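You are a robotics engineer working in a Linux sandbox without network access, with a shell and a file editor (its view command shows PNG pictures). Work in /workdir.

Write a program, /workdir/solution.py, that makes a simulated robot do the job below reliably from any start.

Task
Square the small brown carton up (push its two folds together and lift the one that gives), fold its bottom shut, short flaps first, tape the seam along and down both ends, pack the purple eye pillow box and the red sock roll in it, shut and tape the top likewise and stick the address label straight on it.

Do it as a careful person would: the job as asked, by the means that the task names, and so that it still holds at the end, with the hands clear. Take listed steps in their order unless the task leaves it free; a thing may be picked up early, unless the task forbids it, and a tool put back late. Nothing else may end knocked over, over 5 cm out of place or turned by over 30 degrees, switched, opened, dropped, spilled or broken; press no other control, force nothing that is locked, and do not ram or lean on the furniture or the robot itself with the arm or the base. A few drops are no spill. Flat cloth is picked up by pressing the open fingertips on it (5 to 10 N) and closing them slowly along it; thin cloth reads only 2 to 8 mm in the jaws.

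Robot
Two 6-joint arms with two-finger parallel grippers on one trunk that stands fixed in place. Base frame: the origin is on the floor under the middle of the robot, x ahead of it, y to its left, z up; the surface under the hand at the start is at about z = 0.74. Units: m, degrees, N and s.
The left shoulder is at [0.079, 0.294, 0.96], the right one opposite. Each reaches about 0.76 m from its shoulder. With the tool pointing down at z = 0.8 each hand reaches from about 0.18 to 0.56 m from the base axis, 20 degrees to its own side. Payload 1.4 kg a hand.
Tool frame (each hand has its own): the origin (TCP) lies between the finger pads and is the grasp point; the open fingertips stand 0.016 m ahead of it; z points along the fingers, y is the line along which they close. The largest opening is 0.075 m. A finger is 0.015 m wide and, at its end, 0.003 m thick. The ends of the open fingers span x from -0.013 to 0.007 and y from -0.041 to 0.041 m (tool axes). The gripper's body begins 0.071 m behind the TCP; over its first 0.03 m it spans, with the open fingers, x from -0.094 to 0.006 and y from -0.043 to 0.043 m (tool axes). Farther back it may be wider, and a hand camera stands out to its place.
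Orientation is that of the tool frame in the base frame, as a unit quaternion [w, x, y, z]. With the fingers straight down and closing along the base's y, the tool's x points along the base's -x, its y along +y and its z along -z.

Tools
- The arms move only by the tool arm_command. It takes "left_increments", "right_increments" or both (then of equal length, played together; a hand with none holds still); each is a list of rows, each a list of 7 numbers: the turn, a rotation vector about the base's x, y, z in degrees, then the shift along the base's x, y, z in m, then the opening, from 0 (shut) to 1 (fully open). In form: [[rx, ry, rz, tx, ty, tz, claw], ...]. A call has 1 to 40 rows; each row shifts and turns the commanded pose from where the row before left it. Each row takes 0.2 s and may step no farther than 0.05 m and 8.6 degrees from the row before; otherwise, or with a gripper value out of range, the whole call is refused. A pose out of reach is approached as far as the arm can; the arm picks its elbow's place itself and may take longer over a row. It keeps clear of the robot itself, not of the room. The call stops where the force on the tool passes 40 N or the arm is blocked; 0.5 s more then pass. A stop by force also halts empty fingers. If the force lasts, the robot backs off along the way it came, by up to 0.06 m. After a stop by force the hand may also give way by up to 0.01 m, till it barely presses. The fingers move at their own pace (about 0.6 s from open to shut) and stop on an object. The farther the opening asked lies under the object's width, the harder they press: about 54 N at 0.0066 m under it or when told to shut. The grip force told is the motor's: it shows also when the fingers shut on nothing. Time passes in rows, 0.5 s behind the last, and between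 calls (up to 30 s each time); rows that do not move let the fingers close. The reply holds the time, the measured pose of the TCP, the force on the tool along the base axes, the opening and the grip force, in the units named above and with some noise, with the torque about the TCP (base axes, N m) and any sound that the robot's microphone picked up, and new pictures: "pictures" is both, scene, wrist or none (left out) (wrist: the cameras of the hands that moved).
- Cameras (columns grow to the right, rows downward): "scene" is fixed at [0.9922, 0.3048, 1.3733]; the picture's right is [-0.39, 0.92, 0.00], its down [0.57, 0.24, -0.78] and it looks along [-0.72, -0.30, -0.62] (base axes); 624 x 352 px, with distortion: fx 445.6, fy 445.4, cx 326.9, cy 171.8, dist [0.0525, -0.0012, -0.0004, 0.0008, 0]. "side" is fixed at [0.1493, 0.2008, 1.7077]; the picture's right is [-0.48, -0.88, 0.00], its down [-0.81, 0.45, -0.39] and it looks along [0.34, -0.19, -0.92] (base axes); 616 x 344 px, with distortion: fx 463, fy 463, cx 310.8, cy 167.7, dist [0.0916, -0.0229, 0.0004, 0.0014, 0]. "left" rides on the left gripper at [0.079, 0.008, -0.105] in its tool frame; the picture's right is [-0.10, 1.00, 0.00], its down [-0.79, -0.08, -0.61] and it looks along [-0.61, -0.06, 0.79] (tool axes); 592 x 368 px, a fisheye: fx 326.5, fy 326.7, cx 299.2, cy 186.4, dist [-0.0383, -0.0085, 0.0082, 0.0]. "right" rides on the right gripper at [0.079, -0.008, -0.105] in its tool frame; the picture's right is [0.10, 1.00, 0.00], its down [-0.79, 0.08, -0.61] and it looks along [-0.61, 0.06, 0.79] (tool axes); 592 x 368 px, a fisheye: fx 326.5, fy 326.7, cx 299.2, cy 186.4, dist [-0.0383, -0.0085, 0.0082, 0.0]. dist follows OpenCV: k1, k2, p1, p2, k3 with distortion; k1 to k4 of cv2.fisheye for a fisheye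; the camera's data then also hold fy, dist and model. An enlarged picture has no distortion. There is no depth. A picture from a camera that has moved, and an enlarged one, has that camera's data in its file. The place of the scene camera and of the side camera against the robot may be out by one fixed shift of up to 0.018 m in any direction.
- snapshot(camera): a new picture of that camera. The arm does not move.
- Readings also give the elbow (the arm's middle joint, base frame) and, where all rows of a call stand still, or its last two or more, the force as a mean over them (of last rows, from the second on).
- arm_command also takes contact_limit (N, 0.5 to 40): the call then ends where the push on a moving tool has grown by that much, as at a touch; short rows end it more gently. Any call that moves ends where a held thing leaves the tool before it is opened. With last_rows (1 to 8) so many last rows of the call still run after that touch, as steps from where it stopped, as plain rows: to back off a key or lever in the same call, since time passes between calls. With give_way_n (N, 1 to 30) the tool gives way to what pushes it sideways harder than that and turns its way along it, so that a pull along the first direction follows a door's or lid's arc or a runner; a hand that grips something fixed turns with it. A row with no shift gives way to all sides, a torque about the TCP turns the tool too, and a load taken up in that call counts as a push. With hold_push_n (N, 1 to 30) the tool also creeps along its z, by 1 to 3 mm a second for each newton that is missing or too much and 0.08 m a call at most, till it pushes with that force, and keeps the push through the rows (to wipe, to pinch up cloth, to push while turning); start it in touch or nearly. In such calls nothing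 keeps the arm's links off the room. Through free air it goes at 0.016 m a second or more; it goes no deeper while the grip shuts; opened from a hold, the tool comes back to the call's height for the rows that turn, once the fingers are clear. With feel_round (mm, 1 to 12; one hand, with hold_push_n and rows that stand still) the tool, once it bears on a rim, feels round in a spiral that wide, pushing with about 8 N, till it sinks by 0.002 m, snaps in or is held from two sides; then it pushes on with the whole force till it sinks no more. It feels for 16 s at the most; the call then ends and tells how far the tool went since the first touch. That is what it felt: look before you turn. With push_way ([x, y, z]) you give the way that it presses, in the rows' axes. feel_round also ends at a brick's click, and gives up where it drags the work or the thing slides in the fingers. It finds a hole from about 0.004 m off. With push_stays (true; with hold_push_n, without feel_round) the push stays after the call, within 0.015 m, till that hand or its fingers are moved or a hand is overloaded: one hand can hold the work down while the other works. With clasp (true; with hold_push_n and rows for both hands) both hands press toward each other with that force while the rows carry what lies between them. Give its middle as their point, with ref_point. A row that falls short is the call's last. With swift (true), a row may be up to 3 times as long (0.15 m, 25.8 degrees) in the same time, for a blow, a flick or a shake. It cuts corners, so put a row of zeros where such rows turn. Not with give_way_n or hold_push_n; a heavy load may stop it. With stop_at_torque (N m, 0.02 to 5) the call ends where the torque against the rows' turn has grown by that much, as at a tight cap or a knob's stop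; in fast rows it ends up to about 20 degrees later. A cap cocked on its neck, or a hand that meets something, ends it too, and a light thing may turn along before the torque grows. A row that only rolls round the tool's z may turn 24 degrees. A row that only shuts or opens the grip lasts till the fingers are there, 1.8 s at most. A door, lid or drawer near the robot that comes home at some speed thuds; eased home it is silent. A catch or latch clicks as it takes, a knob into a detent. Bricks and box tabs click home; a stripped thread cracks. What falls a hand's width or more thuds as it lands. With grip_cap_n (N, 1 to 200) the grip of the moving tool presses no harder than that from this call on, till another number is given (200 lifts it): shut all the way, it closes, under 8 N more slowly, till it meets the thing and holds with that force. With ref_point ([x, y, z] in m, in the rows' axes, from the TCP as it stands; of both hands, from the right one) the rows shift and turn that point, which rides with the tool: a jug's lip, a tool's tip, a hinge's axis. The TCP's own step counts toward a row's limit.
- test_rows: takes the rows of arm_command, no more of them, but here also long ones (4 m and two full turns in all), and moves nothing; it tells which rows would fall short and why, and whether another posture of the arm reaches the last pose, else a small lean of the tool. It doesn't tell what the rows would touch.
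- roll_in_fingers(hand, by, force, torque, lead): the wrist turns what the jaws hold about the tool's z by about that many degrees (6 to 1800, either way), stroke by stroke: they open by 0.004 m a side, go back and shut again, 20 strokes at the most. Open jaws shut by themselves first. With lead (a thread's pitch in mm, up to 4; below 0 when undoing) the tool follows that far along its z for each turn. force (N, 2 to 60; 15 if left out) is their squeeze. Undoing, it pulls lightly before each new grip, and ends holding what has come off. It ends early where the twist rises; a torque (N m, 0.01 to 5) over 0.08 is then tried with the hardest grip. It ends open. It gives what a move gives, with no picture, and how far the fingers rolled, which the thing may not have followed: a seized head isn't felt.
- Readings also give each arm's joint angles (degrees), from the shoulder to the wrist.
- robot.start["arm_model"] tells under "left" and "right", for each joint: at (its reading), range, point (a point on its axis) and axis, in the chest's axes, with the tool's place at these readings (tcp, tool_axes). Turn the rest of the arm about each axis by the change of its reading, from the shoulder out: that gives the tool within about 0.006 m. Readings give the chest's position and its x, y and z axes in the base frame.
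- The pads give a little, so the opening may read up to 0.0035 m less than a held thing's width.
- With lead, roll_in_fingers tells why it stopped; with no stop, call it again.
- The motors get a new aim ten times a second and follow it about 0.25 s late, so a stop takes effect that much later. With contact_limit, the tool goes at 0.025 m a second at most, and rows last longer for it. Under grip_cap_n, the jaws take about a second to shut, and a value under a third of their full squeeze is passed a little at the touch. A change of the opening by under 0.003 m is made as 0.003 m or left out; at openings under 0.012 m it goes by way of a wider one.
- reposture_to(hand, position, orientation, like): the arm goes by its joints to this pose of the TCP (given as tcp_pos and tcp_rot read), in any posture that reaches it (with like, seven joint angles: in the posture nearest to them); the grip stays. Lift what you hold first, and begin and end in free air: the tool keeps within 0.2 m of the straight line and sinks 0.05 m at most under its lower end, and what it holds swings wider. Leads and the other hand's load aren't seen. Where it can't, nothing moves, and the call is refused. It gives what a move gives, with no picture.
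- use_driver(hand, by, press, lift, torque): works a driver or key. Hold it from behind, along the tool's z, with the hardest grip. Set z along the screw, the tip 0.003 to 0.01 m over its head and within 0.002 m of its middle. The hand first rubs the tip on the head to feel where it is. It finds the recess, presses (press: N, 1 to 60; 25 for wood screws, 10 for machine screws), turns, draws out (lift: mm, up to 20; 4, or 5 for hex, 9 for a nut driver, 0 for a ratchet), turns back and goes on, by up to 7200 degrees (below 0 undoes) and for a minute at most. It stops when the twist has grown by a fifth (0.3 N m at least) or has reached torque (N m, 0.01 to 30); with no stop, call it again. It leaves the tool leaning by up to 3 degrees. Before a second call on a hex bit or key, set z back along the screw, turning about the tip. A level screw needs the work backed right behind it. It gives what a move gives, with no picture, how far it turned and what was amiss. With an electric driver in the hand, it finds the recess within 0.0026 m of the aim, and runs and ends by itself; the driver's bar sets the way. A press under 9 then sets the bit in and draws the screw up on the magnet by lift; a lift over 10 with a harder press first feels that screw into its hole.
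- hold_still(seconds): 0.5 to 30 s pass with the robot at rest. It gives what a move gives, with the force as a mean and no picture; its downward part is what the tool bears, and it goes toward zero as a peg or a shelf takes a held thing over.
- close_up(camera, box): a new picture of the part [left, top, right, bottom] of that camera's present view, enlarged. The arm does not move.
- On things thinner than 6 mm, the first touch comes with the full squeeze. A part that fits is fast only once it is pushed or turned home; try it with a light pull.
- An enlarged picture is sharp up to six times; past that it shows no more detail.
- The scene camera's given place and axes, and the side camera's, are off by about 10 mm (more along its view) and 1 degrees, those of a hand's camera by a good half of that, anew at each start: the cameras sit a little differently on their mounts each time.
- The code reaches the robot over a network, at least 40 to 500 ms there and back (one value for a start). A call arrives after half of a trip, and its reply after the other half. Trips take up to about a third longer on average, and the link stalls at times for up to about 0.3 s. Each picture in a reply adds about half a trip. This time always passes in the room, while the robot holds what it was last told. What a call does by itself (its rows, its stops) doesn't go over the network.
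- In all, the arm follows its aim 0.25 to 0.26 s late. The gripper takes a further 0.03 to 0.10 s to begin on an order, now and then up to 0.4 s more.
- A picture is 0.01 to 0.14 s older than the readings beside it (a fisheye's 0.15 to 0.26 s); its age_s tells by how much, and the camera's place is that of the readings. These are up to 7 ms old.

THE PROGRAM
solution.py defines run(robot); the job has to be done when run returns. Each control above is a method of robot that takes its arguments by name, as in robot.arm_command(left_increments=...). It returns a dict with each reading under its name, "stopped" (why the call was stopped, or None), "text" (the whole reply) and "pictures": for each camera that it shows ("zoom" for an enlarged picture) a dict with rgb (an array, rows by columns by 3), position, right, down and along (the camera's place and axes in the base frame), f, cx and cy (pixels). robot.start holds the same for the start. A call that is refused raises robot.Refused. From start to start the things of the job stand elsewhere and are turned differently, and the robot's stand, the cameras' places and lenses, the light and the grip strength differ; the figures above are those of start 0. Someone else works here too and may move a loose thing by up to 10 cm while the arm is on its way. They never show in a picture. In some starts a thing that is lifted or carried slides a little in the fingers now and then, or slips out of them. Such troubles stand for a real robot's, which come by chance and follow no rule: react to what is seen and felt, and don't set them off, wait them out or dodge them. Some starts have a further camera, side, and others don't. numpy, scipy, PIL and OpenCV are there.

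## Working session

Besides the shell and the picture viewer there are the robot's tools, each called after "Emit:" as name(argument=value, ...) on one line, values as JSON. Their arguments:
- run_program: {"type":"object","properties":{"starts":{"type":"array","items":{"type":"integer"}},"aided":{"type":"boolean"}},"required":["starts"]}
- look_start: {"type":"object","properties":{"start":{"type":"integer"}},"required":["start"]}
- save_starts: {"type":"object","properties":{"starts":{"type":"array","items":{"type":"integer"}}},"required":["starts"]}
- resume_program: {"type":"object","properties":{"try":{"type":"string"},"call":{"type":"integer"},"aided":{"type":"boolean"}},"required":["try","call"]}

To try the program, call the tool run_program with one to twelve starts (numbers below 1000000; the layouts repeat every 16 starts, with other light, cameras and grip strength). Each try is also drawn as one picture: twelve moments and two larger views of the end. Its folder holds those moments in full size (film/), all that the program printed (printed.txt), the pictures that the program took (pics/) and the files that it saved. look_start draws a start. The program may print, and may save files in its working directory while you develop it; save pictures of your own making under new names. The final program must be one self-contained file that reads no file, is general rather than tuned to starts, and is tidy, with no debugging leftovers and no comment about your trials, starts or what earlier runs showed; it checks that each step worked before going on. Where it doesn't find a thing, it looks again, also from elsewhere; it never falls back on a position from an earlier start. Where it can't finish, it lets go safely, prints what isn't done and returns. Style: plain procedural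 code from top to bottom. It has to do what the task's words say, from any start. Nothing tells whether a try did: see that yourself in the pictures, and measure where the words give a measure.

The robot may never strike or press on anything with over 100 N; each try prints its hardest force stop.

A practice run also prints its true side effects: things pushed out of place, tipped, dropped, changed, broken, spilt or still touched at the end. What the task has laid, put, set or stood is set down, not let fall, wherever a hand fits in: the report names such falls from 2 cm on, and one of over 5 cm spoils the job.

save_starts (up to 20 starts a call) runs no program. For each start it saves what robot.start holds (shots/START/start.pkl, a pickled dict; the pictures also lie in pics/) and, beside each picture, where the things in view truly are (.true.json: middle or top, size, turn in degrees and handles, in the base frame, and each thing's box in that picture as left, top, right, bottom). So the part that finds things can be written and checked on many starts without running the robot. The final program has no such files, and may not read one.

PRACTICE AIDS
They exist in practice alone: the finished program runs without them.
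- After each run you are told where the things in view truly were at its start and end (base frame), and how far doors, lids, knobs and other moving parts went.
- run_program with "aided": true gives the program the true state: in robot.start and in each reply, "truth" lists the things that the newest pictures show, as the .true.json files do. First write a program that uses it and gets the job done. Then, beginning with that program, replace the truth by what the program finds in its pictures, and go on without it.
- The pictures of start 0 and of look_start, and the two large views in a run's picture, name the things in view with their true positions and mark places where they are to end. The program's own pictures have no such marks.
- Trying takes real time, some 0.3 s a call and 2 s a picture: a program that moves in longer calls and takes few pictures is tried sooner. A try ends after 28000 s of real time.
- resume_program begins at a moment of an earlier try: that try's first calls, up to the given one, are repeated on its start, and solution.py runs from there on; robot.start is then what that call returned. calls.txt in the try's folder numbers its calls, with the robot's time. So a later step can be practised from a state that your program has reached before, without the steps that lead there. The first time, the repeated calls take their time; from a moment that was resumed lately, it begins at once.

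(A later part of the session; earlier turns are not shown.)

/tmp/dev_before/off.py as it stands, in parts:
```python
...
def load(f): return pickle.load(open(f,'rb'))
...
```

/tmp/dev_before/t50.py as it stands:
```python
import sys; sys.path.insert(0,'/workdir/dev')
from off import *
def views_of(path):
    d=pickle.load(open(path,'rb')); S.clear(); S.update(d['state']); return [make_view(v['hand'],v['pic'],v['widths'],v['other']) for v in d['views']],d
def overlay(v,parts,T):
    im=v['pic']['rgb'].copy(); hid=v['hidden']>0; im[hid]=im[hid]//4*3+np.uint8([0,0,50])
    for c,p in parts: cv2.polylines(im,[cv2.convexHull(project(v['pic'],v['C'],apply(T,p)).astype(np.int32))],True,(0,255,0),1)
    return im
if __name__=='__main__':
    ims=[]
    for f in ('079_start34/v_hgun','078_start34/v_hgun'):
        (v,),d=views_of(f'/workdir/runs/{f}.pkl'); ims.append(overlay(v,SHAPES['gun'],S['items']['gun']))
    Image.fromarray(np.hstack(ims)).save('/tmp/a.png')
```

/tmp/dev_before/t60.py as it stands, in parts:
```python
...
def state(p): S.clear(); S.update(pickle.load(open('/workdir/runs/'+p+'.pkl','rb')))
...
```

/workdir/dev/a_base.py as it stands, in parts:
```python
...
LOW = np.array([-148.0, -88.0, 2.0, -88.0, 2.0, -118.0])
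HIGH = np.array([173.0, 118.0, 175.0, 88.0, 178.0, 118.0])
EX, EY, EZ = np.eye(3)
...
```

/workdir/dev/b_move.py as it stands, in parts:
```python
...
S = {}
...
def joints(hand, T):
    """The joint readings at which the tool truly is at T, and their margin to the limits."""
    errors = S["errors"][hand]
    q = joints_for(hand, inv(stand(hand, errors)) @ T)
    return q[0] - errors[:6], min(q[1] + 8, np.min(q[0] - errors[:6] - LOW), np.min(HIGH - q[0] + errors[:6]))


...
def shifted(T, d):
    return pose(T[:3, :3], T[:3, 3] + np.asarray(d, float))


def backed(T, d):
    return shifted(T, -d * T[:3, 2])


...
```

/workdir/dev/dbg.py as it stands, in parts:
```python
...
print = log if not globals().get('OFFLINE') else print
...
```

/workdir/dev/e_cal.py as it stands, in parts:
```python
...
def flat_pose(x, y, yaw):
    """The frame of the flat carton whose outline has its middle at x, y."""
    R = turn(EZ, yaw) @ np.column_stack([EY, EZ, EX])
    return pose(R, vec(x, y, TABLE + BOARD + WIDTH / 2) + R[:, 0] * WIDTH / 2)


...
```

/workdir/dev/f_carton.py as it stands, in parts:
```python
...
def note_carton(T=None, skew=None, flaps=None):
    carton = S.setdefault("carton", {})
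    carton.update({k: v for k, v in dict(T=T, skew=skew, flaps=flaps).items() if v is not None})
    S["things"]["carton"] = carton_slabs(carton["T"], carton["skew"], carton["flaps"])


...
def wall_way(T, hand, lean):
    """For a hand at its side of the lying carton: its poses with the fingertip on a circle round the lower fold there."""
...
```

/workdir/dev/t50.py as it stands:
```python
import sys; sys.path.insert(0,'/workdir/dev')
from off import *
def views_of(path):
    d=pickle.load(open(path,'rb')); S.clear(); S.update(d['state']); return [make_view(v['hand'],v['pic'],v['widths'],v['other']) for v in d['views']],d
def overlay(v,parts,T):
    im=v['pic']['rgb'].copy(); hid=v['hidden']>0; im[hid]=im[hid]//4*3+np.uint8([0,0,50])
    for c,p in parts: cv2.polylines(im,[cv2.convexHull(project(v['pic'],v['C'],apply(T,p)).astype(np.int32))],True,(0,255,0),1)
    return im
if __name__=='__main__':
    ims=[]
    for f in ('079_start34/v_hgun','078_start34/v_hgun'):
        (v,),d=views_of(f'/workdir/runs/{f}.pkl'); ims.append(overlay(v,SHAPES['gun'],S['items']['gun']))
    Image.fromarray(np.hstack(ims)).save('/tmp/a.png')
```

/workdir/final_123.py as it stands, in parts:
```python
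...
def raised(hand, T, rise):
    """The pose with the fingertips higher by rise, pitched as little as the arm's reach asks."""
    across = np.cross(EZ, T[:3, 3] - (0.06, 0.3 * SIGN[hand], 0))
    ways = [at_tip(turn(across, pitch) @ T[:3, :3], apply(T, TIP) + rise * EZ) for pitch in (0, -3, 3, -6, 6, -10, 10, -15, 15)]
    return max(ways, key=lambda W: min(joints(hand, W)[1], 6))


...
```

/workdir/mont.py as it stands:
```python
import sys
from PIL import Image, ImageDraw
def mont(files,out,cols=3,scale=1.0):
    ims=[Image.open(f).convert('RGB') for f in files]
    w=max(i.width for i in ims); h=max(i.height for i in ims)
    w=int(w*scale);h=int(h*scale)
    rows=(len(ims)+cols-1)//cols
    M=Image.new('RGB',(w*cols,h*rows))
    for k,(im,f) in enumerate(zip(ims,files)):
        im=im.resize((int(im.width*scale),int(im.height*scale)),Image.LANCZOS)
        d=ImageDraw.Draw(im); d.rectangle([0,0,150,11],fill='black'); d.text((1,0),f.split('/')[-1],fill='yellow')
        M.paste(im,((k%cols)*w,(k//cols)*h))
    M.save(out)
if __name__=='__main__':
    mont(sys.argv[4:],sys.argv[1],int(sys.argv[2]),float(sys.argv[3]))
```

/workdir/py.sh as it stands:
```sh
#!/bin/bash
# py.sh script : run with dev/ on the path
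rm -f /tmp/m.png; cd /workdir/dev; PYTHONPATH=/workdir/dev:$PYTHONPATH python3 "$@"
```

```bash
cd /workdir; cut -c1-220 runs/125_start172/log.txt | tail -45; cat dev/t60.py; grep -n "def see_carton" -A50 dev/[a-i]_*.py | cut -d- -f3- ; grep -n "def ease" -A10 dev/[a-i]_*.py | cut -d- -f3-; grep -n "def flat_pose" -A8 dev/[a-i]_*.py | cut -d- -f3-
```

```text
place [ 0.506  0.05  20.16 ] gauge [ 0.005 -0.005] -0.4 mat [0.5   0.076]
bench 0.4 [ 0.475 -0.05  20.   ] False
== ready t 94 real 111 call 42
  spot gun 0.64 (array([ 0.485, -0.47 ]), 48)
gun [ 0.501 -0.297] 1 0.65/0.94 off [-5  1  0] 0.2 tilt 0
   shift 1 gun [-5. -2.] 0.97/0.73 [ 5. -1.  0.]
   shift 2 gun [-6. -1.] 0.93/0.61 [ 5. -1.  0.]
took gun 1.03 0.0218 [0. 0. 0.]
  spot sock 0.64 (array([ 0.36, -0.32]), -86)
sock [ 0.377 -0.163] -28 0.47/1.00 off [3 2 0] -2.1 tilt 0
   shift 3 sock [ 1. -2.] 0.55/1.00 [3. 2. 0.]
   shift 4 sock [ 0. -2.] 0.56/1.00 [3. 2. 0.]
   shift 5 sock [ 1. -2.] 0.64/0.97 [4. 2. 2.]
took sock 1.03 0.0519 [ 0.8 -0.   0. ]
== clear t 149 real 71 call 73
1 see t 158 mid [0.504 0.051 0.746] hd 20.1 sk 2.0 sh 0.91 [0 0 0 0] | off [-2  1  0] 0.1 sk 2 [0 0 0 0]
2 see t 190 mid [ 0.478 -0.043  0.746] hd 17.1 sk 2.0 sh 0.91 [0 0 0 0] | off [-1  2  0] 0.2 sk 2 [0 0 0 0]
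104 sk 105 lift 0 lf [147 744] L [ 90 163] R [-5 -4] [[1, -2], [-2, 2]]
3 see t 250 mid [0.465 0.001 0.805] hd 16.6 sk 55.3 sh 0.90 [0 0 0 0] | off [-1 -1  0] 0.0 sk 55 [0 0 0 0]
138.0 sk 135 lift 0 lf [161 743] L [ 90 163] R [-10  -6] [[-1, -2], [-2, 5]]
4 see t 303 mid [0.447 0.059 0.818] hd 16.0 sk 91.9 sh 0.92 [0 0 0 0] | off [-1  1  0] 0.2 sk 92 [0 0 0 0]
stand up 0.56 left (-30, 1, -0.035, 34) [ 0.425  -0.1     0.8668]
5 see t 338 mid [ 0.42  -0.091  0.867] hd 44.7 sk 82.2 sh 0.76 [0 0 0 0] | off [0 1 0] 0.5 sk 83 [0 0 0 0]
== stood t 338 real 179 call 169
from t50 import *
def state(p): S.clear(); S.update(pickle.load(open('/workdir/runs/'+p+'.pkl','rb')))
def put_carton(x,y,hd):
    T=S["carton"]["T"]; note_carton(T); note_carton(on_table(x,y,hd)@inv(footing())@T)
if __name__=='__main__':
    for p in ('093_start52/ready','093_start48/ready','093_start55/ready'):
        state(p); print(p,S['mat'],{k:(T[:2,3].round(3),round(yaw_of(T))) for k,T in S['items'].items()},S['things']['clutter'][0][0][0,3]-0.15,S['places'])
dev/e_find.py:220:def see_carton(*guesses, free=()):
    """Looks at the carton with both hands and notes how it lies.

    A guess is a pose of the carton, which may be off by a shift and a turn on the table. The free flaps may stand at any angle.
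    Till its short bottom flaps are down the opened carton may be skewed, which shows at the corners behind the open fingers.
    """
    loose, best = S["carton"]["skew"] > 25 and S["carton"]["flaps"][[1, 3]].min() < 60, 0.25
    for turned in (0, 25, -25, 10):
        target = middle() + 0.01 * EZ
        try:
            S["views"] = [watch(hand, target, 0.38, 55, SIGN[hand] * turned) for hand in SIGN]
        except Trouble:
            withdraw()
            continue
        views = S["views"] + ([look_with_shut_fingers("right")] if loose or free else [])
        _, clear, state = max((fit_carton(views, T, loose, free) for T in guesses or [S["carton"]["T"]]), key=lambda fit: fit[0])
        if clear > best:
            note_carton(*state)
            best = clear if np.linalg.norm((middle() - target)[:2]) < 0.06 else 0.25
        tell_carton(views, clear, target)  # dev
        if best > (0.5 if turned else 0.58):
            return
    raise Trouble("the carton does not lie as it should")
dev/f_bits.py:15:def ease(hand, poses, skip=("carton", "table", "arm")):
    """How comfortably an arm follows these poses: below 0 it cannot, 1 is ample."""
    found = [joints(hand, T) for T in poses]
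    margin = min(m for _, m in found)
    jump = max([np.abs(a[0] - b[0]).max() for a, b in zip(found, found[1:])], default=0)
    if margin < 4 or jump > 70:
        return min(margin - 4, 70 - jump) / 20 - 1
    return min((margin - 4) / 20, (min(clearance(hand, q, skip) for q, _ in found) - 0.005) / 0.02, 1) + margin / 1000


def balls_at(name, T):
dev/e_cal.py:110:def flat_pose(x, y, yaw):
    """The frame of the flat carton whose outline has its middle at x, y."""
    R = turn(EZ, yaw) @ np.column_stack([EY, EZ, EX])
    return pose(R, vec(x, y, TABLE + BOARD + WIDTH / 2) + R[:, 0] * WIDTH / 2)


def green_of(view):
    t = view["tint"]
    return (t[..., 0] < S["brown"].get(view["hand"], (0.3,))[0] - 0.55) & (t[..., 1] < 0.05) & (view["pic"]["rgb"][..., 1] > 35)
```

```bash
cd /workdir; cat > /tmp/a.py <<'EOF'
from t60 import *
state('125_start172/clear')
print(LOW,HIGH)
for x in (0.475,0.44,0.40):
  for yaw in (20,15,10,0):
    out=[]
    for y in (-0.13,-0.09,-0.07,-0.05,-0.03,-0.01,0.01):
        T=flat_pose(x,y,yaw); note_carton(T,90)
        r,way=wall_way(T,'right',1); q,m=joints('right',way(138,0.138))
        l=wall_way(T,'left',0.7)[0]
        out.append(f"{y:.2f}: R{r:.2f} m{m:.0f} L{l:.2f}")
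    print(x,yaw,' | '.join(out))
T=flat_pose(0.475,-0.01,16); note_carton(T,90)
r,way=wall_way(T,'right',1)
for a in (45,90,104,120,138): print(a,*[np.round(v) for v in joints('right',way(a,0.138))])
EOF
./py.sh /tmp/a.py; for d in runs/122_start* runs/120_start*; do echo $d $(grep "^bench" $d/log.txt) $(grep -E "^[1-5] see" $d/log.txt | head -4 | sed 's/.*mid //; s/ sh.*//' | tr '\n' ';'); done | cut -c1-260
```

```text
[-148.  -88.    2.  -88.    2. -118.] [173. 118. 175.  88. 178. 118.]
0.475 20 -0.13: R0.62 m43 L0.70 | -0.09: R0.64 m44 L0.70 | -0.07: R0.64 m45 L0.70 | -0.05: R0.65 m44 L0.70 | -0.03: R0.65 m45 L0.70 | -0.01: R0.65 m46 L0.70 | 0.01: R0.65 m47 L0.70
0.475 15 -0.13: R0.65 m42 L0.70 | -0.09: R0.65 m44 L0.70 | -0.07: R0.67 m43 L0.70 | -0.05: R0.67 m44 L0.70 | -0.03: R0.67 m45 L0.70 | -0.01: R0.67 m46 L0.70 | 0.01: R0.67 m47 L0.70
0.475 10 -0.13: R0.67 m43 L0.70 | -0.09: R0.67 m44 L0.70 | -0.07: R0.67 m45 L0.70 | -0.05: R0.68 m44 L0.70 | -0.03: R0.68 m44 L0.70 | -0.01: R0.68 m45 L0.70 | 0.01: R0.68 m45 L0.70
0.475 0 -0.13: R0.68 m44 L0.70 | -0.09: R0.70 m43 L0.70 | -0.07: R0.70 m43 L0.70 | -0.05: R0.70 m44 L0.70 | -0.03: R0.70 m45 L0.70 | -0.01: R0.70 m45 L0.70 | 0.01: R0.70 m42 L0.70
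0.44 20 -0.13: R0.64 m42 L0.70 | -0.09: R0.65 m43 L0.70 | -0.07: R0.65 m44 L0.70 | -0.05: R0.67 m43 L0.70 | -0.03: R0.67 m44 L0.70 | -0.01: R0.67 m44 L0.70 | 0.01: R0.67 m45 L0.70
0.44 15 -0.13: R0.65 m43 L0.70 | -0.09: R0.67 m43 L0.70 | -0.07: R0.67 m44 L0.70 | -0.05: R0.68 m42 L0.70 | -0.03: R0.68 m43 L0.70 | -0.01: R0.68 m44 L0.70 | 0.01: R0.68 m45 L0.70
0.44 10 -0.13: R0.67 m43 L0.70 | -0.09: R0.68 m43 L0.70 | -0.07: R0.68 m43 L0.70 | -0.05: R0.69 m42 L0.70 | -0.03: R0.70 m42 L0.70 | -0.01: R0.70 m43 L0.70 | 0.01: R0.70 m43 L0.70
0.44 0 -0.13: R0.70 m42 L0.70 | -0.09: R0.70 m43 L0.70 | -0.07: R0.70 m44 L0.70 | -0.05: R0.70 m45 L0.70 | -0.03: R0.70 m46 L0.70 | -0.01: R0.70 m46 L0.70 | 0.01: R0.70 m47 L0.70
0.4 20 -0.13: R0.65 m41 L0.70 | -0.09: R0.67 m42 L0.70 | -0.07: R0.67 m43 L0.70 | -0.05: R0.68 m42 L0.70 | -0.03: R0.68 m42 L0.70 | -0.01: R0.68 m43 L0.70 | 0.01: R0.68 m44 L0.70
0.4 15 -0.13: R0.67 m42 L0.70 | -0.09: R0.68 m42 L0.70 | -0.07: R0.68 m42 L0.70 | -0.05: R0.68 m43 L0.70 | -0.03: R0.70 m41 L0.70 | -0.01: R0.70 m42 L0.70 | 0.01: R0.70 m43 L0.70
0.4 10 -0.13: R0.68 m42 L0.70 | -0.09: R0.70 m41 L0.70 | -0.07: R0.70 m42 L0.70 | -0.05: R0.70 m42 L0.70 | -0.03: R0.70 m43 L0.70 | -0.01: R0.70 m44 L0.70 | 0.01: R0.70 m44 L0.70
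0.4 0 -0.13: R0.70 m42 L0.70 | -0.09: R0.70 m44 L0.70 | -0.07: R0.70 m45 L0.70 | -0.05: R0.70 m46 L0.70 | -0.03: R0.70 m47 L0.70 | -0.01: R0.70 m47 L0.70 | 0.01: R0.70 m48 L0.70
45 [ 4. 55. 63. 57. 41. -6.] 31.0
90 [16. 46. 70. 47. 43. 10.] 41.0
104 [20. 46. 72. 41. 44. 15.] 42.0
120 [24. 47. 74. 35. 46. 21.] 44.0
138 [28. 50. 76. 27. 47. 25.] 45.0
runs/122_start132 bench 0.4 [ 0.447 -0.05 20. ] False [ 0.446 -0.062 0.746] hd -0.1 sk 2.0;[ 0.443 -0.049 0.746] hd 22.6 sk 2.0;[ 0.426 -0.009 0.805] hd 20.2 sk 54.8;[0.41 0.047 0.818] hd 19.5 sk 91.4;
runs/122_start133 bench 0.4 [ 0.48 -0.05 20. ] False [0.476 0.014 0.746] hd -7.3 sk 2.0;[ 0.478 -0.044 0.746] hd 17.3 sk 2.0;[ 0.466 -0.001 0.803] hd 17.2 sk 52.7;[0.447 0.062 0.818] hd 16.6 sk 90.9;
runs/122_start134 bench 0.4 [ 0.411 -0.05 10. ] False [ 0.433 -0.003 0.746] hd 1.2 sk 2.0;[ 0.415 -0.042 0.746] hd 7.8 sk 2.0;[0.407 0.002 0.804] hd 7.6 sk 53.4;[0.398 0.062 0.818] hd 7.8 sk 90.3;
runs/122_start135 bench 0.4 [ 0.48 -0.05 20. ] False [0.524 0.098 0.746] hd -19.6 sk 2.0;[ 0.472 -0.035 0.746] hd 18.0 sk 2.0;[0.461 0.009 0.805] hd 17.4 sk 54.5;[0.444 0.07 0.818] hd 17.0 sk 92.2;
runs/122_start136 bench 0.4 [ 0.439 -0.05 20. ] False [ 0.428 -0.017 0.746] hd 7.2 sk 2.0;[ 0.436 -0.043 0.746] hd 19.1 sk 2.0;[0.423 0.002 0.804] hd 17.9 sk 54.2;[0.402 0.049 0.818] hd 16.0 sk 92.2;
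runs/122_start137 bench 0.4 [ 0.431 -0.05 20. ] False [0.36 0.101 0.746] hd 0.0 sk 2.0;[ 0.417 -0.036 0.746] hd 17.6 sk 2.0;[0.405 0.004 0.804] hd 17.4 sk 54.4;[0.388 0.066 0.818] hd 16.3 sk 92.0;
runs/122_start138 bench 0.4 [ 0.435 -0.05 20. ] False [ 0.418 -0.02 0.746] hd 13.5 sk 2.0;[ 0.432 -0.047 0.746] hd 19.0 sk 2.0;[ 0.422 -0.011 0.806] hd 19.7 sk 57.0;[0.407 0.032 0.818] hd 18.8 sk 91.2;
runs/122_start139 bench 0.4 [ 0.467 -0.05 20. ] False [ 0.463 -0.046 0.746] hd -4.7 sk 2.0;[ 0.458 -0.05 0.746] hd 14.4 sk 2.0;[ 0.461 -0.049 0.746] hd 16.3 sk 2.0;[ 0.453 -0.003 0.804] hd 14.7 sk 53.6;
runs/122_start140 bench 0.4 [ 0.475 -0.05 20. ] False [0.505 0.05 0.746] hd 20.0 sk 2.0;[ 0.477 -0.04 0.746] hd 15.5 sk 2.0;[ 0.475 -0.046 0.746] hd 18.2 sk 2.0;[0.462 0.002 0.805] hd 17.6 sk 55.5;
runs/122_start141 bench 0.52 [ 0.427 -0.032 20.588] True [ 0.426 -0.031 0.746] hd 20.3 sk 2.0;[0.413 0.01 0.805] hd 21.3 sk 54.6;[0.391 0.065 0.818] hd 20.5 sk 91.7;[ 0.416 -0.119 0.867] hd 41.6 sk 83.4;
runs/122_start142 bench 0.4 [ 0.415 -0.05 10. ] False [0.391 0.091 0.746] hd -5.2 sk 2.0;[ 0.41 -0.037 0.746] hd 7.7 sk 2.0;[0.403 0.005 0.806] hd 8.0 sk 56.6;[0.401 0.006 0.805] hd 7.8 sk 54.5;
runs/122_start143 bench 0.36 [ 0.391 -0.09 0. ] False [ 0.332 -0.04 0.746] hd 9.8 sk 2.0;[ 0.384 -0.085 0.746] hd -1.5 sk 2.0;[ 0.382 -0.044 0.81 ] hd -1.8 sk 61.7;[ 0.383 -0.039 0.804] hd -2.3 sk 54.1;
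runs/120_start120 bench 0.4 [ 0.443 -0.05 20. ] False [ 0.429 -0.019 0.746] hd 7.1 sk 2.0;[ 0.44 -0.046 0.746] hd 22.2 sk 2.0;[ 0.425 -0.004 0.805] hd 22.1 sk 55.7;[0.403 0.053 0.818] hd 20.2 sk 92.2;
runs/120_start121 bench 0.4 [ 0.415 -0.05 10. ] False [0.36 0.101 0.746] hd 0.0 sk 2.0;[ 0.403 -0.034 0.746] hd 5.5 sk 2.0;[ 0.41 -0.046 0.746] hd 9.0 sk 2.0;[ 0.401 -0.004 0.804] hd 8.6 sk 53.8;
runs/120_start122 bench 0.4 [ 0.435 -0.05 20. ] False [ 0.416 -0.018 0.746] hd 13.7 sk 2.0;[ 0.432 -0.048 0.746] hd 18.2 sk 2.0;[ 0.42 -0.01 0.807] hd 18.4 sk 57.7;[0.409 0.031 0.818] hd 17.0 sk 92.4;
runs/120_start123 bench 0.4 [ 0.467 -0.05 20. ] False [ 0.461 -0.048 0.746] hd -4.6 sk 2.0;[ 0.464 -0.053 0.746] hd 19.4 sk 2.0;[ 0.449 -0.011 0.805] hd 19.4 sk 54.8;[0.429 0.048 0.818] hd 18.2 sk 91.2;
runs/120_start124 bench 0.4 [ 0.475 -0.05 20. ] False [0.502 0.052 0.746] hd 19.9 sk 2.0;[ 0.48 -0.044 0.746] hd 14.1 sk 2.0;[ 0.475 -0.049 0.746] hd 18.5 sk 2.0;[ 0.465 -0.007 0.804] hd 18.1 sk 54.3;
runs/120_start125 bench 0.5 [ 0.428 -0.031 20.566] True [ 0.426 -0.031 0.746] hd 20.4 sk 2.0;[0.412 0.013 0.806] hd 20.5 sk 56.0;[0.39 0.065 0.818] hd 19.2 sk 92.6;[ 0.417 -0.11 0.867] hd 49.2 sk 98.8;
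runs/120_start126 bench 0.4 [ 0.415 -0.05 10. ] False [0.391 0.091 0.746] hd -5.2 sk 2.0;[ 0.411 -0.04 0.746] hd 8.7 sk 2.0;[ 0.406 -0.012 0.793] hd 8.8 sk 41.5;[0.398 0.066 0.818] hd 9.3 sk 92.5;
runs/120_start127 bench 0.32 [ 0.395 -0.13 0. ] False [ 0.337 -0.038 0.746] hd 8.9 sk 2.0;[ 0.384 -0.116 0.746] hd -0.7 sk 2.0;[ 0.382 -0.072 0.805] hd -1.6 sk 55.4;[ 0.383 -0.005 0.818] hd -3.7 sk 92.9;
runs/120_start128 bench 0.4 [ 0.439 -0.05 20. ] False [ 0.437 -0.062 0.746] hd -0.5 sk 2.0;[ 0.436 -0.051 0.746] hd 19.6 sk 2.0;[ 0.421 -0.008 0.805] hd 17.9 sk 54.7;[0.414 0.01 0.818] hd 17.6 sk 93.0;
runs/120_start129 bench 0.4 [ 0.48 -0.05 20. ] False [ 0.478 -0.081 0.746] hd -9.8 sk 2.0;[ 0.479 -0.051 0.746] hd 22.6 sk 2.0;[ 0.463 -0.006 0.806] hd 22.6 sk 55.8;[0.441 0.061 0.818] hd 22.2 sk 91.5;
runs/120_start130 bench 0.4 [ 0.423 -0.05 20. ] False [0.381 0.06 0.746] hd 1.4 sk 2.0;[ 0.41 -0.032 0.746] hd 16.7 sk 2.0;[ 0.417 -0.046 0.746] hd 20.5 sk 2.0;[ 0.406 -0.013 0.798] hd 18.9 sk 46.5;
runs/120_start131 bench 0.4 [ 0.415 -0.05 10. ] False [0.389 0.067 0.746] hd -23.7 sk 2.0;[ 0.41 -0.039 0.746] hd 7.4 sk 2.0;[0.401 0.002 0.805] hd 7.4 sk 54.7;[0.393 0.062 0.818] hd 6.9 sk 91.4;
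```

```bash
cd /workdir; cat > /tmp/a.py <<'EOF'
from t60 import *
state('125_start172/clear')
for x,y in ((0.478,-0.043),(0.47,-0.03),(0.465,-0.02),(0.461,-0.012),(0.455,-0.0)):
    T=flat_pose(x,y,16); note_carton(T,52)
    fw=S['things']['carton'][0][0][:3,3]
    r,way=wall_way(T,'right',1); inward=T[:3,0]
    A=backed(way(52,0.151),0.022); H=shifted(A,0.05*EZ-0.015*inward)
    print(x,y,'front',fw.round(3),'rating',round(r,2),'z',way(0,0)[:3,2].round(2),'aim',*[np.round(v) for v in joints('right',A)],'hover',*[np.round(v) for v in joints('right',H)])
EOF
./py.sh /tmp/a.py; ls runs/124_start172/pics | grep png | tail -12 | tr '\n' ' '; python3 mont.py /tmp/m.png 3 0.9 $(ls runs/124_start172/pics/*.png | tail -6)
```

```text
0.478 -0.043 front [0.457 0.029 0.742] rating 0.67 z [ 0.01  0.72 -0.69] aim [ -1.  56.  54.  71.  41. -13.] 17.0 hover [ -3.  59.  36.  87.  41. -16.] 1.0
0.47 -0.03 front [0.449 0.042 0.742] rating 0.67 z [ 0.01  0.72 -0.69] aim [  0.  52.  60.  66.  41. -11.] 22.0 hover [ -1.  54.  45.  81.  41. -14.] 7.0
0.465 -0.02 front [0.444 0.052 0.742] rating 0.67 z [ 0.01  0.72 -0.69] aim [ 2. 51. 63. 64. 41. -9.] 24.0 hover [ -0.  51.  50.  78.  41. -12.] 10.0
0.461 -0.012 front [0.44  0.06  0.742] rating 0.67 z [ 0.01  0.72 -0.69] aim [ 3. 49. 65. 61. 41. -8.] 27.0 hover [  1.  50.  53.  75.  41. -11.] 13.0
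0.455 -0.0 front [0.434 0.072 0.742] rating 0.68 z [-0.09  0.7  -0.7 ] aim [  5.  56.  53.  73.  42. -11.] 15.0 hover [  3.  59.  36.  89.  42. -13.] -1.0
075_right.png 077_right.png 079_right.png 082_right.png 092_left.png 095_right.png 118_left.png 120_right.png 149_left.png 152_right.png 154_right.png 226_right.png 
```

View /tmp/m.png

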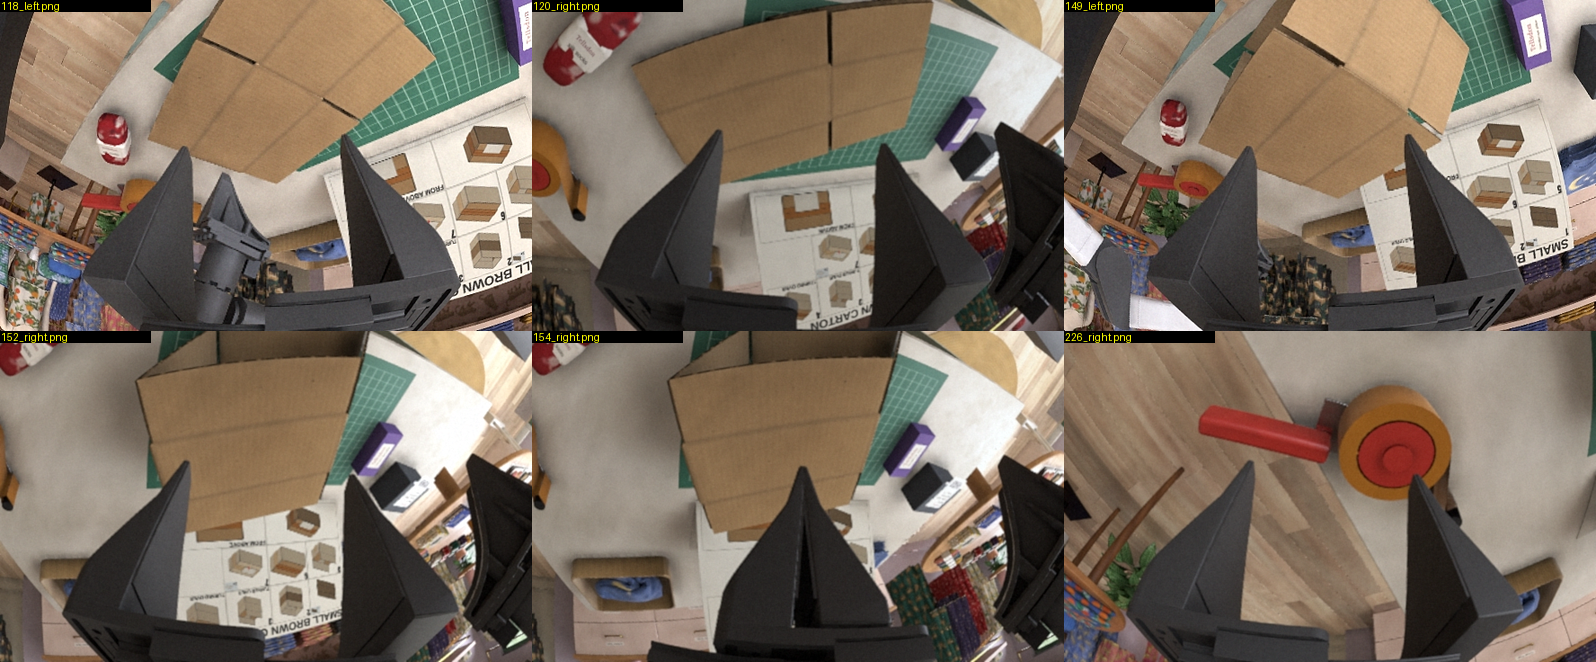

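View /tmp/proof_156.png

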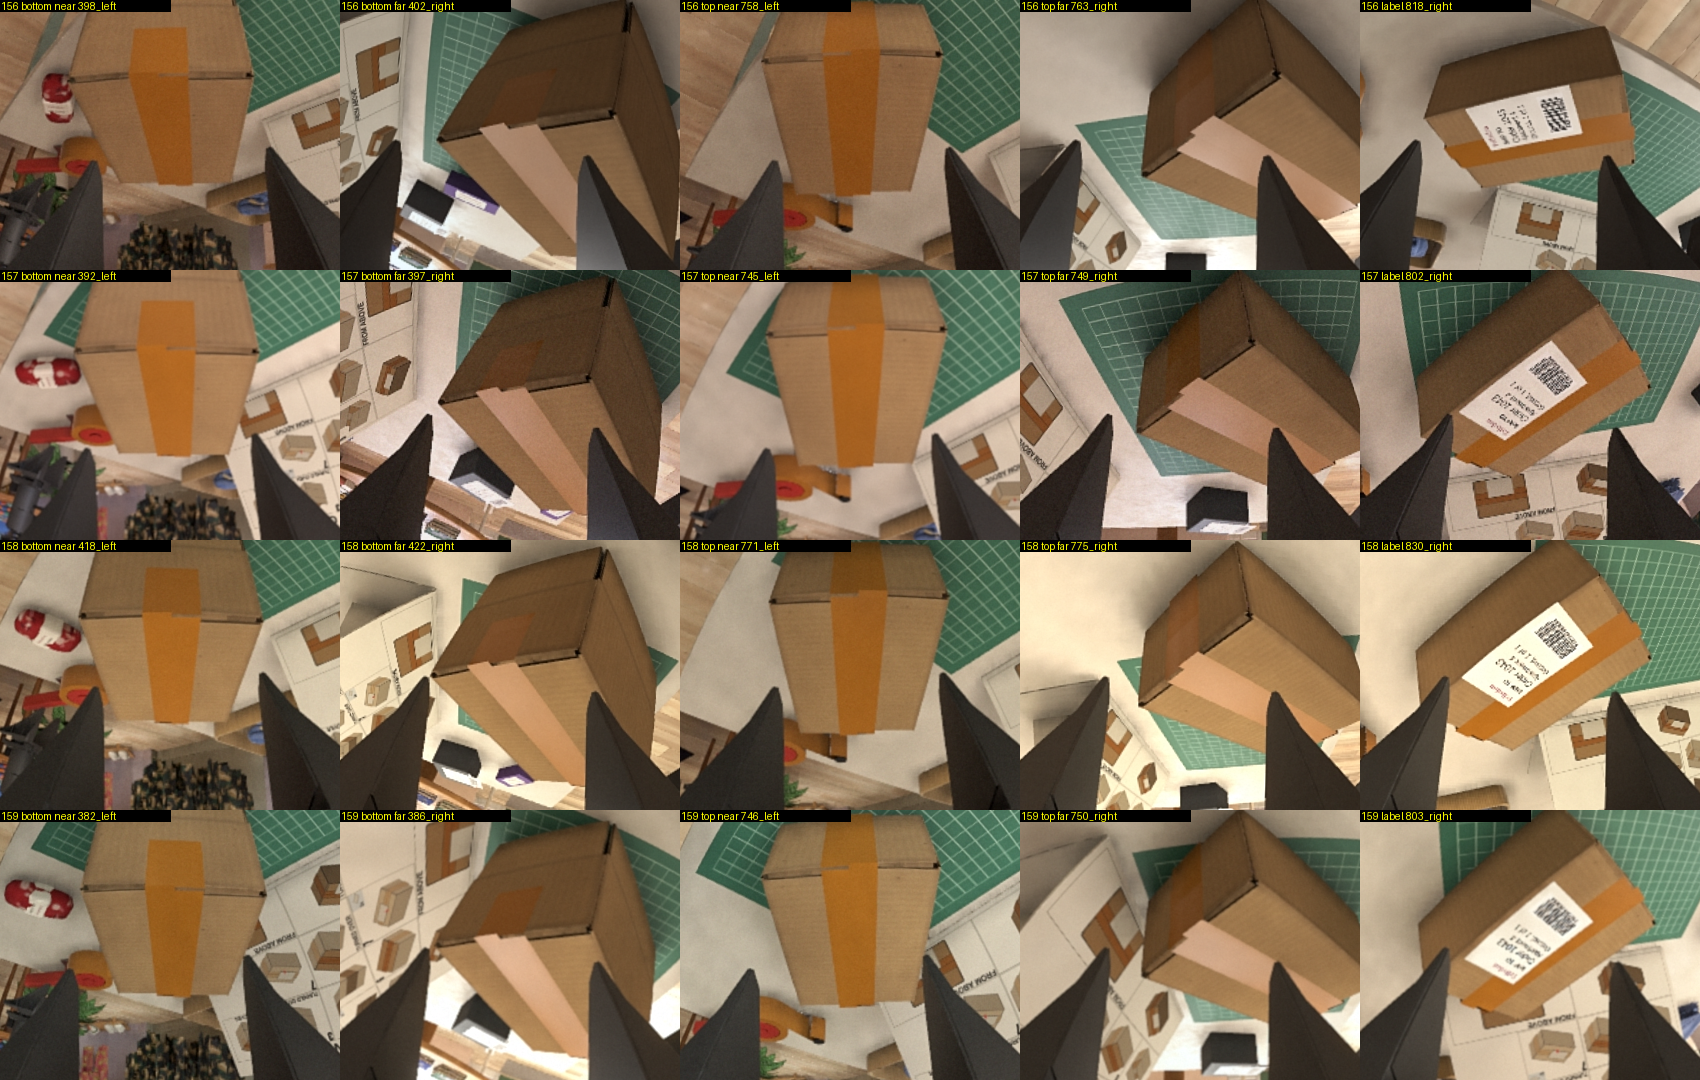

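View /tmp/proof_160.png

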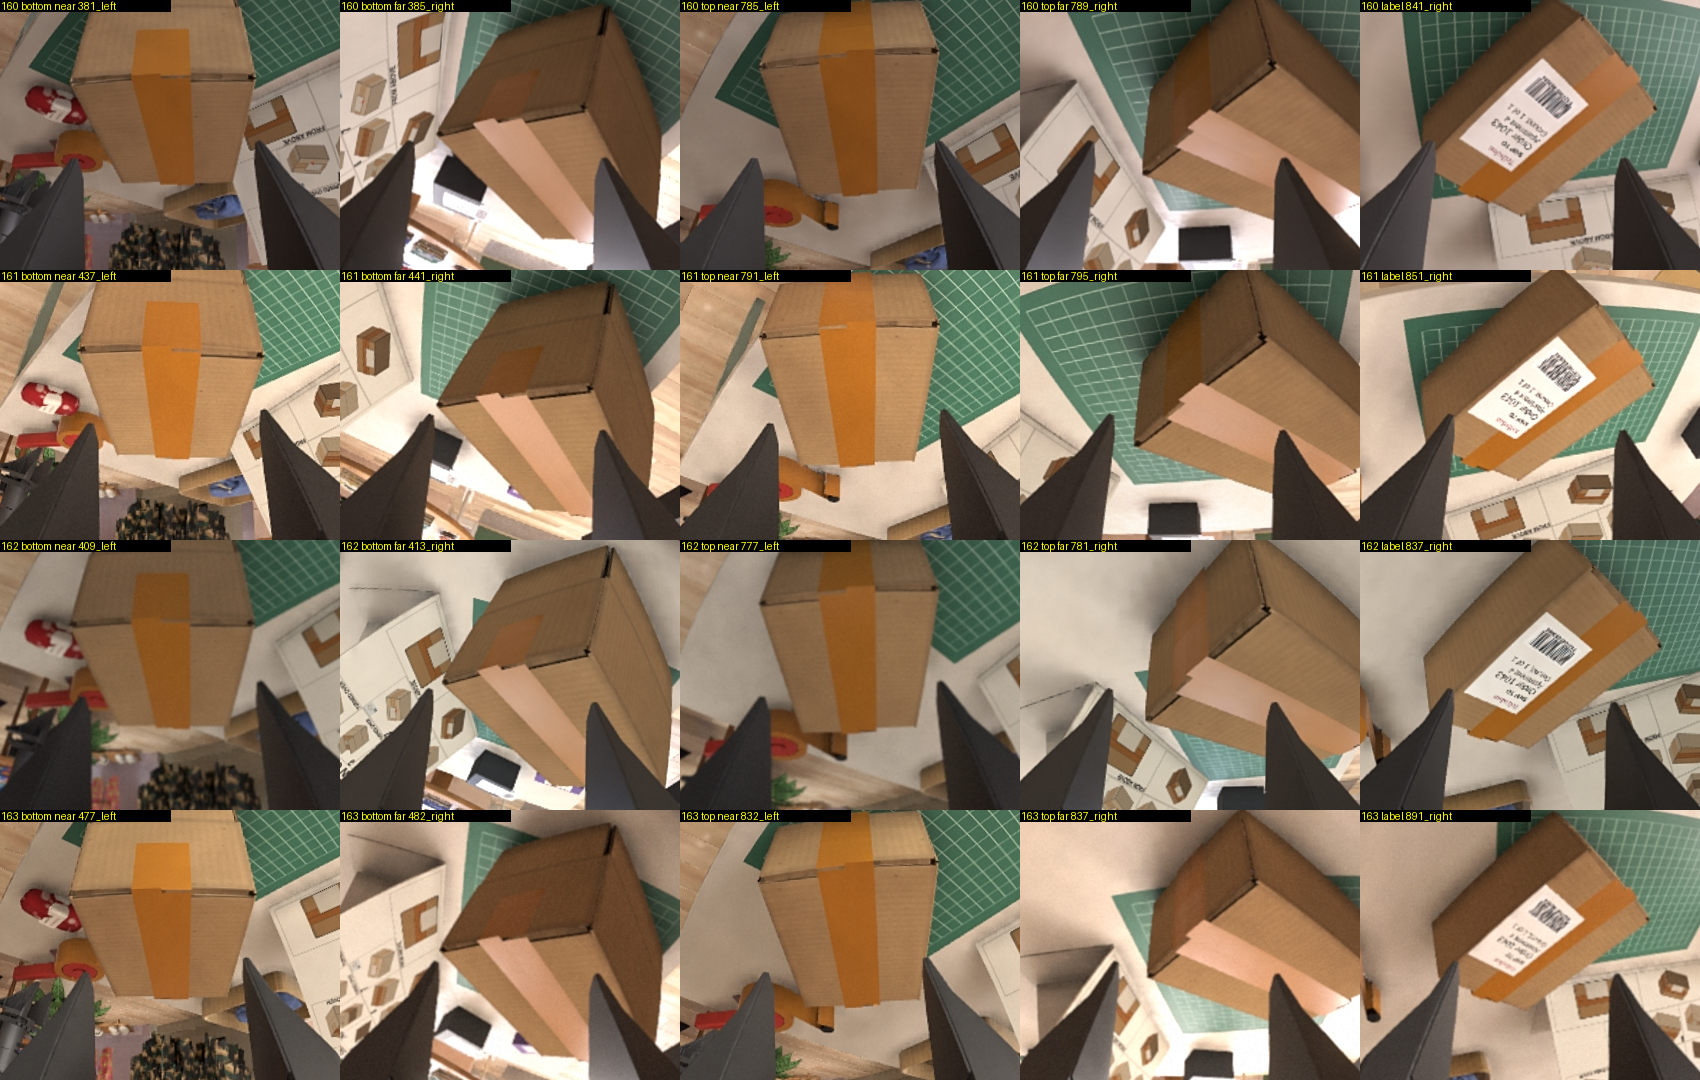

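View /tmp/proof_173.png

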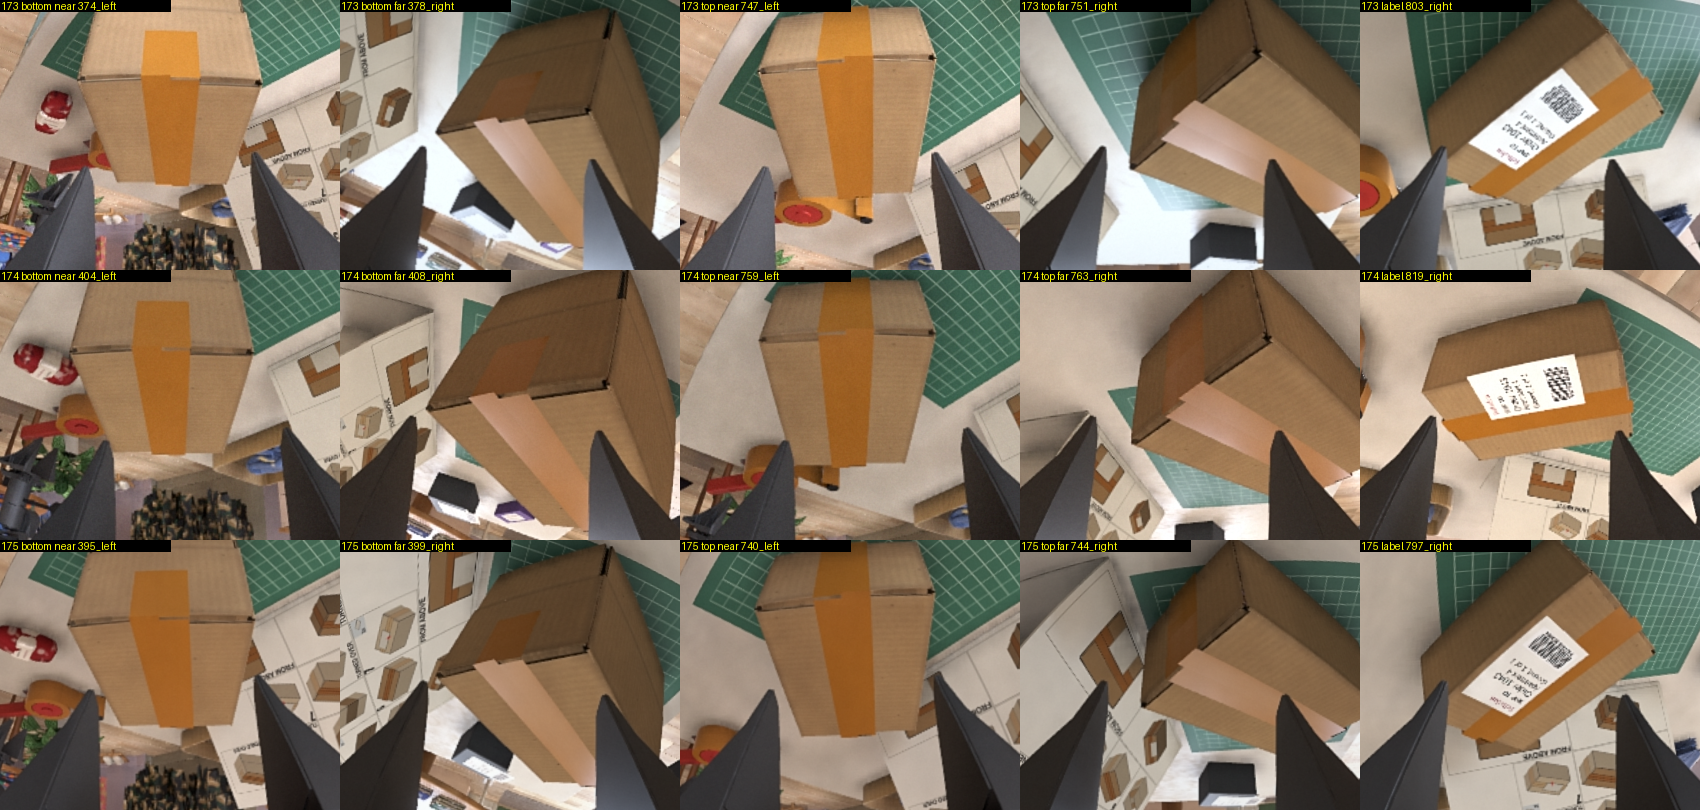

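```bash
cd /workdir
python3 - <<'EOF'
import json,glob
for f in glob.glob('/workdir/shots/0/pics/*scene*.true.json')+glob.glob('/workdir/shots/*/*/*side*.true.json')[:1]:
    d=json.load(open(f)); d=d if isinstance(d,list) else d.get('things',d)
    for t in d:
        if 'label' in t['name'] or t['name'].endswith('back top flap') or t['name'].endswith('back wall'): print({k:v for k,v in t.items() if k!='box'})
EOF
grep -n "^LENGTH\|^WIDTH\|^FLAP\|^BOARD\|LENGTH, WIDTH" dev/[a-i]_*.py | head -4; grep -h "label seen\|^  *label\|^label" runs/122_start*/log.txt runs/120_start*/log.txt | grep -v "label off\|^label [0-9]" | cut -c1-170 | head -30; grep -n "def lab" -A8 dev/dbg.py
```

```text
{'name': 'address label', 'centre': [0.52, 0.305, 0.815], 'size': [0.076, 0.114, 0.0], 'yaw': -90.0, 'tilt': 0, 'foot_top_z': [0.814, 0.816]}
{'name': 'small brown carton back wall', 'centre': [0.44, -0.135, 0.751], 'moves': 'turns', 'axis': [-1.0, 0.0, 0.0], 'pivot': [0.44, -0.245, 0.749], 'now': 178.0, 'shut_open': [90.0, 0.0]}
{'name': 'label feeder', 'centre': [0.546, 0.305, 0.777], 'size': [0.12, 0.118, 0.075], 'yaw': -90.0, 'tilt': 0, 'foot_top_z': [0.74, 0.815]}
{'name': 'small brown carton back top flap', 'centre': [0.529, -0.135, 0.751], 'handles': [[0.559, -0.135, 0.751]], 'moves': 'turns', 'axis': [0.0, 1.0, 0.0], 'pivot': [0.491, -0.135, 0.751], 'now': 0.0, 'shut_open': [90.0, 0.0]}
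{'name': 'address label', 'centre': [0.542, 0.448, 0.815], 'size': [0.076, 0.114, 0.0], 'yaw': -113.0, 'tilt': 0, 'foot_top_z': [0.814, 0.816]}
{'name': 'small brown carton back wall', 'centre': [0.367, 0.0, 0.751], 'moves': 'turns', 'axis': [-0.91, 0.41, 0.0], 'pivot': [0.322, -0.101, 0.749], 'now': 178.0, 'shut_open': [90.0, 0.0]}
{'name': 'small brown carton back top flap', 'centre': [0.448, -0.036, 0.751], 'handles': [[0.475, -0.049, 0.751]], 'moves': 'turns', 'axis': [0.41, 0.91, 0.0], 'pivot': [0.413, -0.021, 0.751], 'now': 0.0, 'shut_open': [90.0, 0.0]}
{'name': 'label feeder', 'centre': [0.566, 0.438, 0.777], 'size': [0.12, 0.118, 0.075], 'yaw': -113.0, 'tilt': 0, 'foot_top_z': [0.74, 0.815]}
dev/d_fit.py:5:LENGTH, WIDTH, HEIGHT, BOARD, FLAP = 0.22, 0.15, 0.1015, 0.0035, 0.076
dev/i_job.py:107:        S["things"]["carton"][12:] = [(shifted(seam(), FLAP / 2 * EZ), vec(LENGTH, WIDTH, FLAP) / 2)]
label [0.53  0.303] 0 0.52/0.99 off [ 2 -1  0] -0.0 tilt 0
label seen [-5.  -1.  -0.8] True 0.93/1.00
label (array([0., 1., 0.]), -0.5, 0, [0.844, 0.845]) [[-132.0, 53.0, 140.0], [-34.0, -110.0, 135.0]] C [-4. -1. -0.]
label [0.523 0.354] 11 0.55/1.00 off [1 3 0] 0.2 tilt 0
label seen [-4.  -4.  -0.8] True 0.92/1.00
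label (array([-2., -2.,  0.]), -1.4, 0, [0.845, 0.845]) [[-149.0, -20.0, 132.0], [-9.0, -125.0, 144.0]] C [-2. -8. -0.]
label [0.509 0.365] 1 0.69/0.98 off [3 0 0] -0.4 tilt 0
label seen [-3. -4.  0.] True 0.95/1.00
label (array([-2., -1.,  0.]), -0.1, 0, [0.845, 0.845]) [[-163.0, 41.0, 139.0], [-51.0, -118.0, 132.0]] C [ 5. -8. -0.]
label [0.693 0.471] 4 0.71/1.00 off [3 4 0] 1.1 tilt 0
label seen [-7.  -4.   0.8] True 0.94/1.00
label (array([-5., -1.,  0.]), -0.4, 0, [0.845, 0.845]) [[-154.0, 35.0, 149.0], [-46.0, -111.0, 134.0]] C [ 2.  5. -0.]
label [0.49  0.312] 12 0.55/0.95 off [4 1 0] 0.6 tilt 0
label seen [2. 2. 0.] True 0.94/1.00
label (array([4., 6., 0.]), 0.7, 0, [0.845, 0.845]) [[-131.0, 41.0, 133.0], [-45.0, -133.0, 155.0]] C [ 3.  5. -0.]
label [0.496 0.435] 1 0.54/0.99 off [-2  1  0] 0.9 tilt 0
label seen [ 3.  -5.  -1.5] True 0.94/1.00
label (array([ 4., -4.,  0.]), -2.0, 0, [0.845, 0.845]) [[-153.0, 42.0, 140.0], [-46.0, -116.0, 139.0]] C [ 6.  1. -0.]
label [0.449 0.287] 4 0.68/0.95 off [0 1 0] 0.5 tilt 0
label seen [4.  2.  1.5] True 0.94/1.00
label (array([6., 3., 1.]), 0.1, 0, [0.845, 0.847]) [[-151.0, 48.0, 139.0], [-44.0, -114.0, 134.0]] C [ 7. -4. -0.]
label [0.517 0.365] -10 0.51/1.00 off [0 1 0] -0.6 tilt 0
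label seen [ 4.  -2.   0.8] True 0.95/1.00
label (array([6., 0., 0.]), 1.2, 0, [0.845, 0.845]) [[-154.0, 51.0, 142.0], [-52.0, -109.0, 132.0]] C [ 2.  2. -0.]
label [0.613 0.481] -12 0.64/1.00 off [5 2 0] 0.6 tilt 0
label seen [-5. -6.  0.] True 0.95/1.00
label (array([-3., -3.,  0.]), -0.1, 0, [0.845, 0.845]) [[-134.0, 34.0, 142.0], [-27.0, -109.0, 125.0]] C [-1.  3. -0.]
label [0.487 0.318] -29 0.69/0.90 off [1 1 0] -0.3 tilt 0
label seen [ 4.  -2.  -0.8] True 0.96/1.00
label (array([7., 1., 0.]), 0.1, 0, [0.845, 0.845]) [[-150.0, 54.0, 139.0], [-39.0, -109.0, 130.0]] C [-6. -3. -0.]
157:def lab(tag,D):
158-    c=true_carton(); t=truth('address label')
159-    print(tag,t and ((apply(inv(D),t['centre'])*1000).round(),round((t['yaw']+90-math.degrees(math.atan2(D[1,0],D[0,0]))+180)%360-180,1),t['tilt'],t['foot_top_z']),[(apply(inv(D),apply(tool(h),(0,0,0.016)))*1000).round().tolist() for h in SIGN],'C',((c['T']-S['carton']['T'])[:3,3]*1000).round())
160-def dump_views(name, views, **more):
161-    pickle.dump(dict(views=[dict(hand=v['hand'],pic=dict(v['pic']),widths=v['widths'],other=v['other']) for v in views],state={k: v for k, v in S.items() if k not in ('robot','views','cams','reply','snaps','fresh')},**more),open(f'v_{name}.pkl','wb'))
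162-class Seen(Spy):
163-    def __getattr__(s,k):
164-        f=Spy.__getattr__(s,k)
165-        def g(**a):
```

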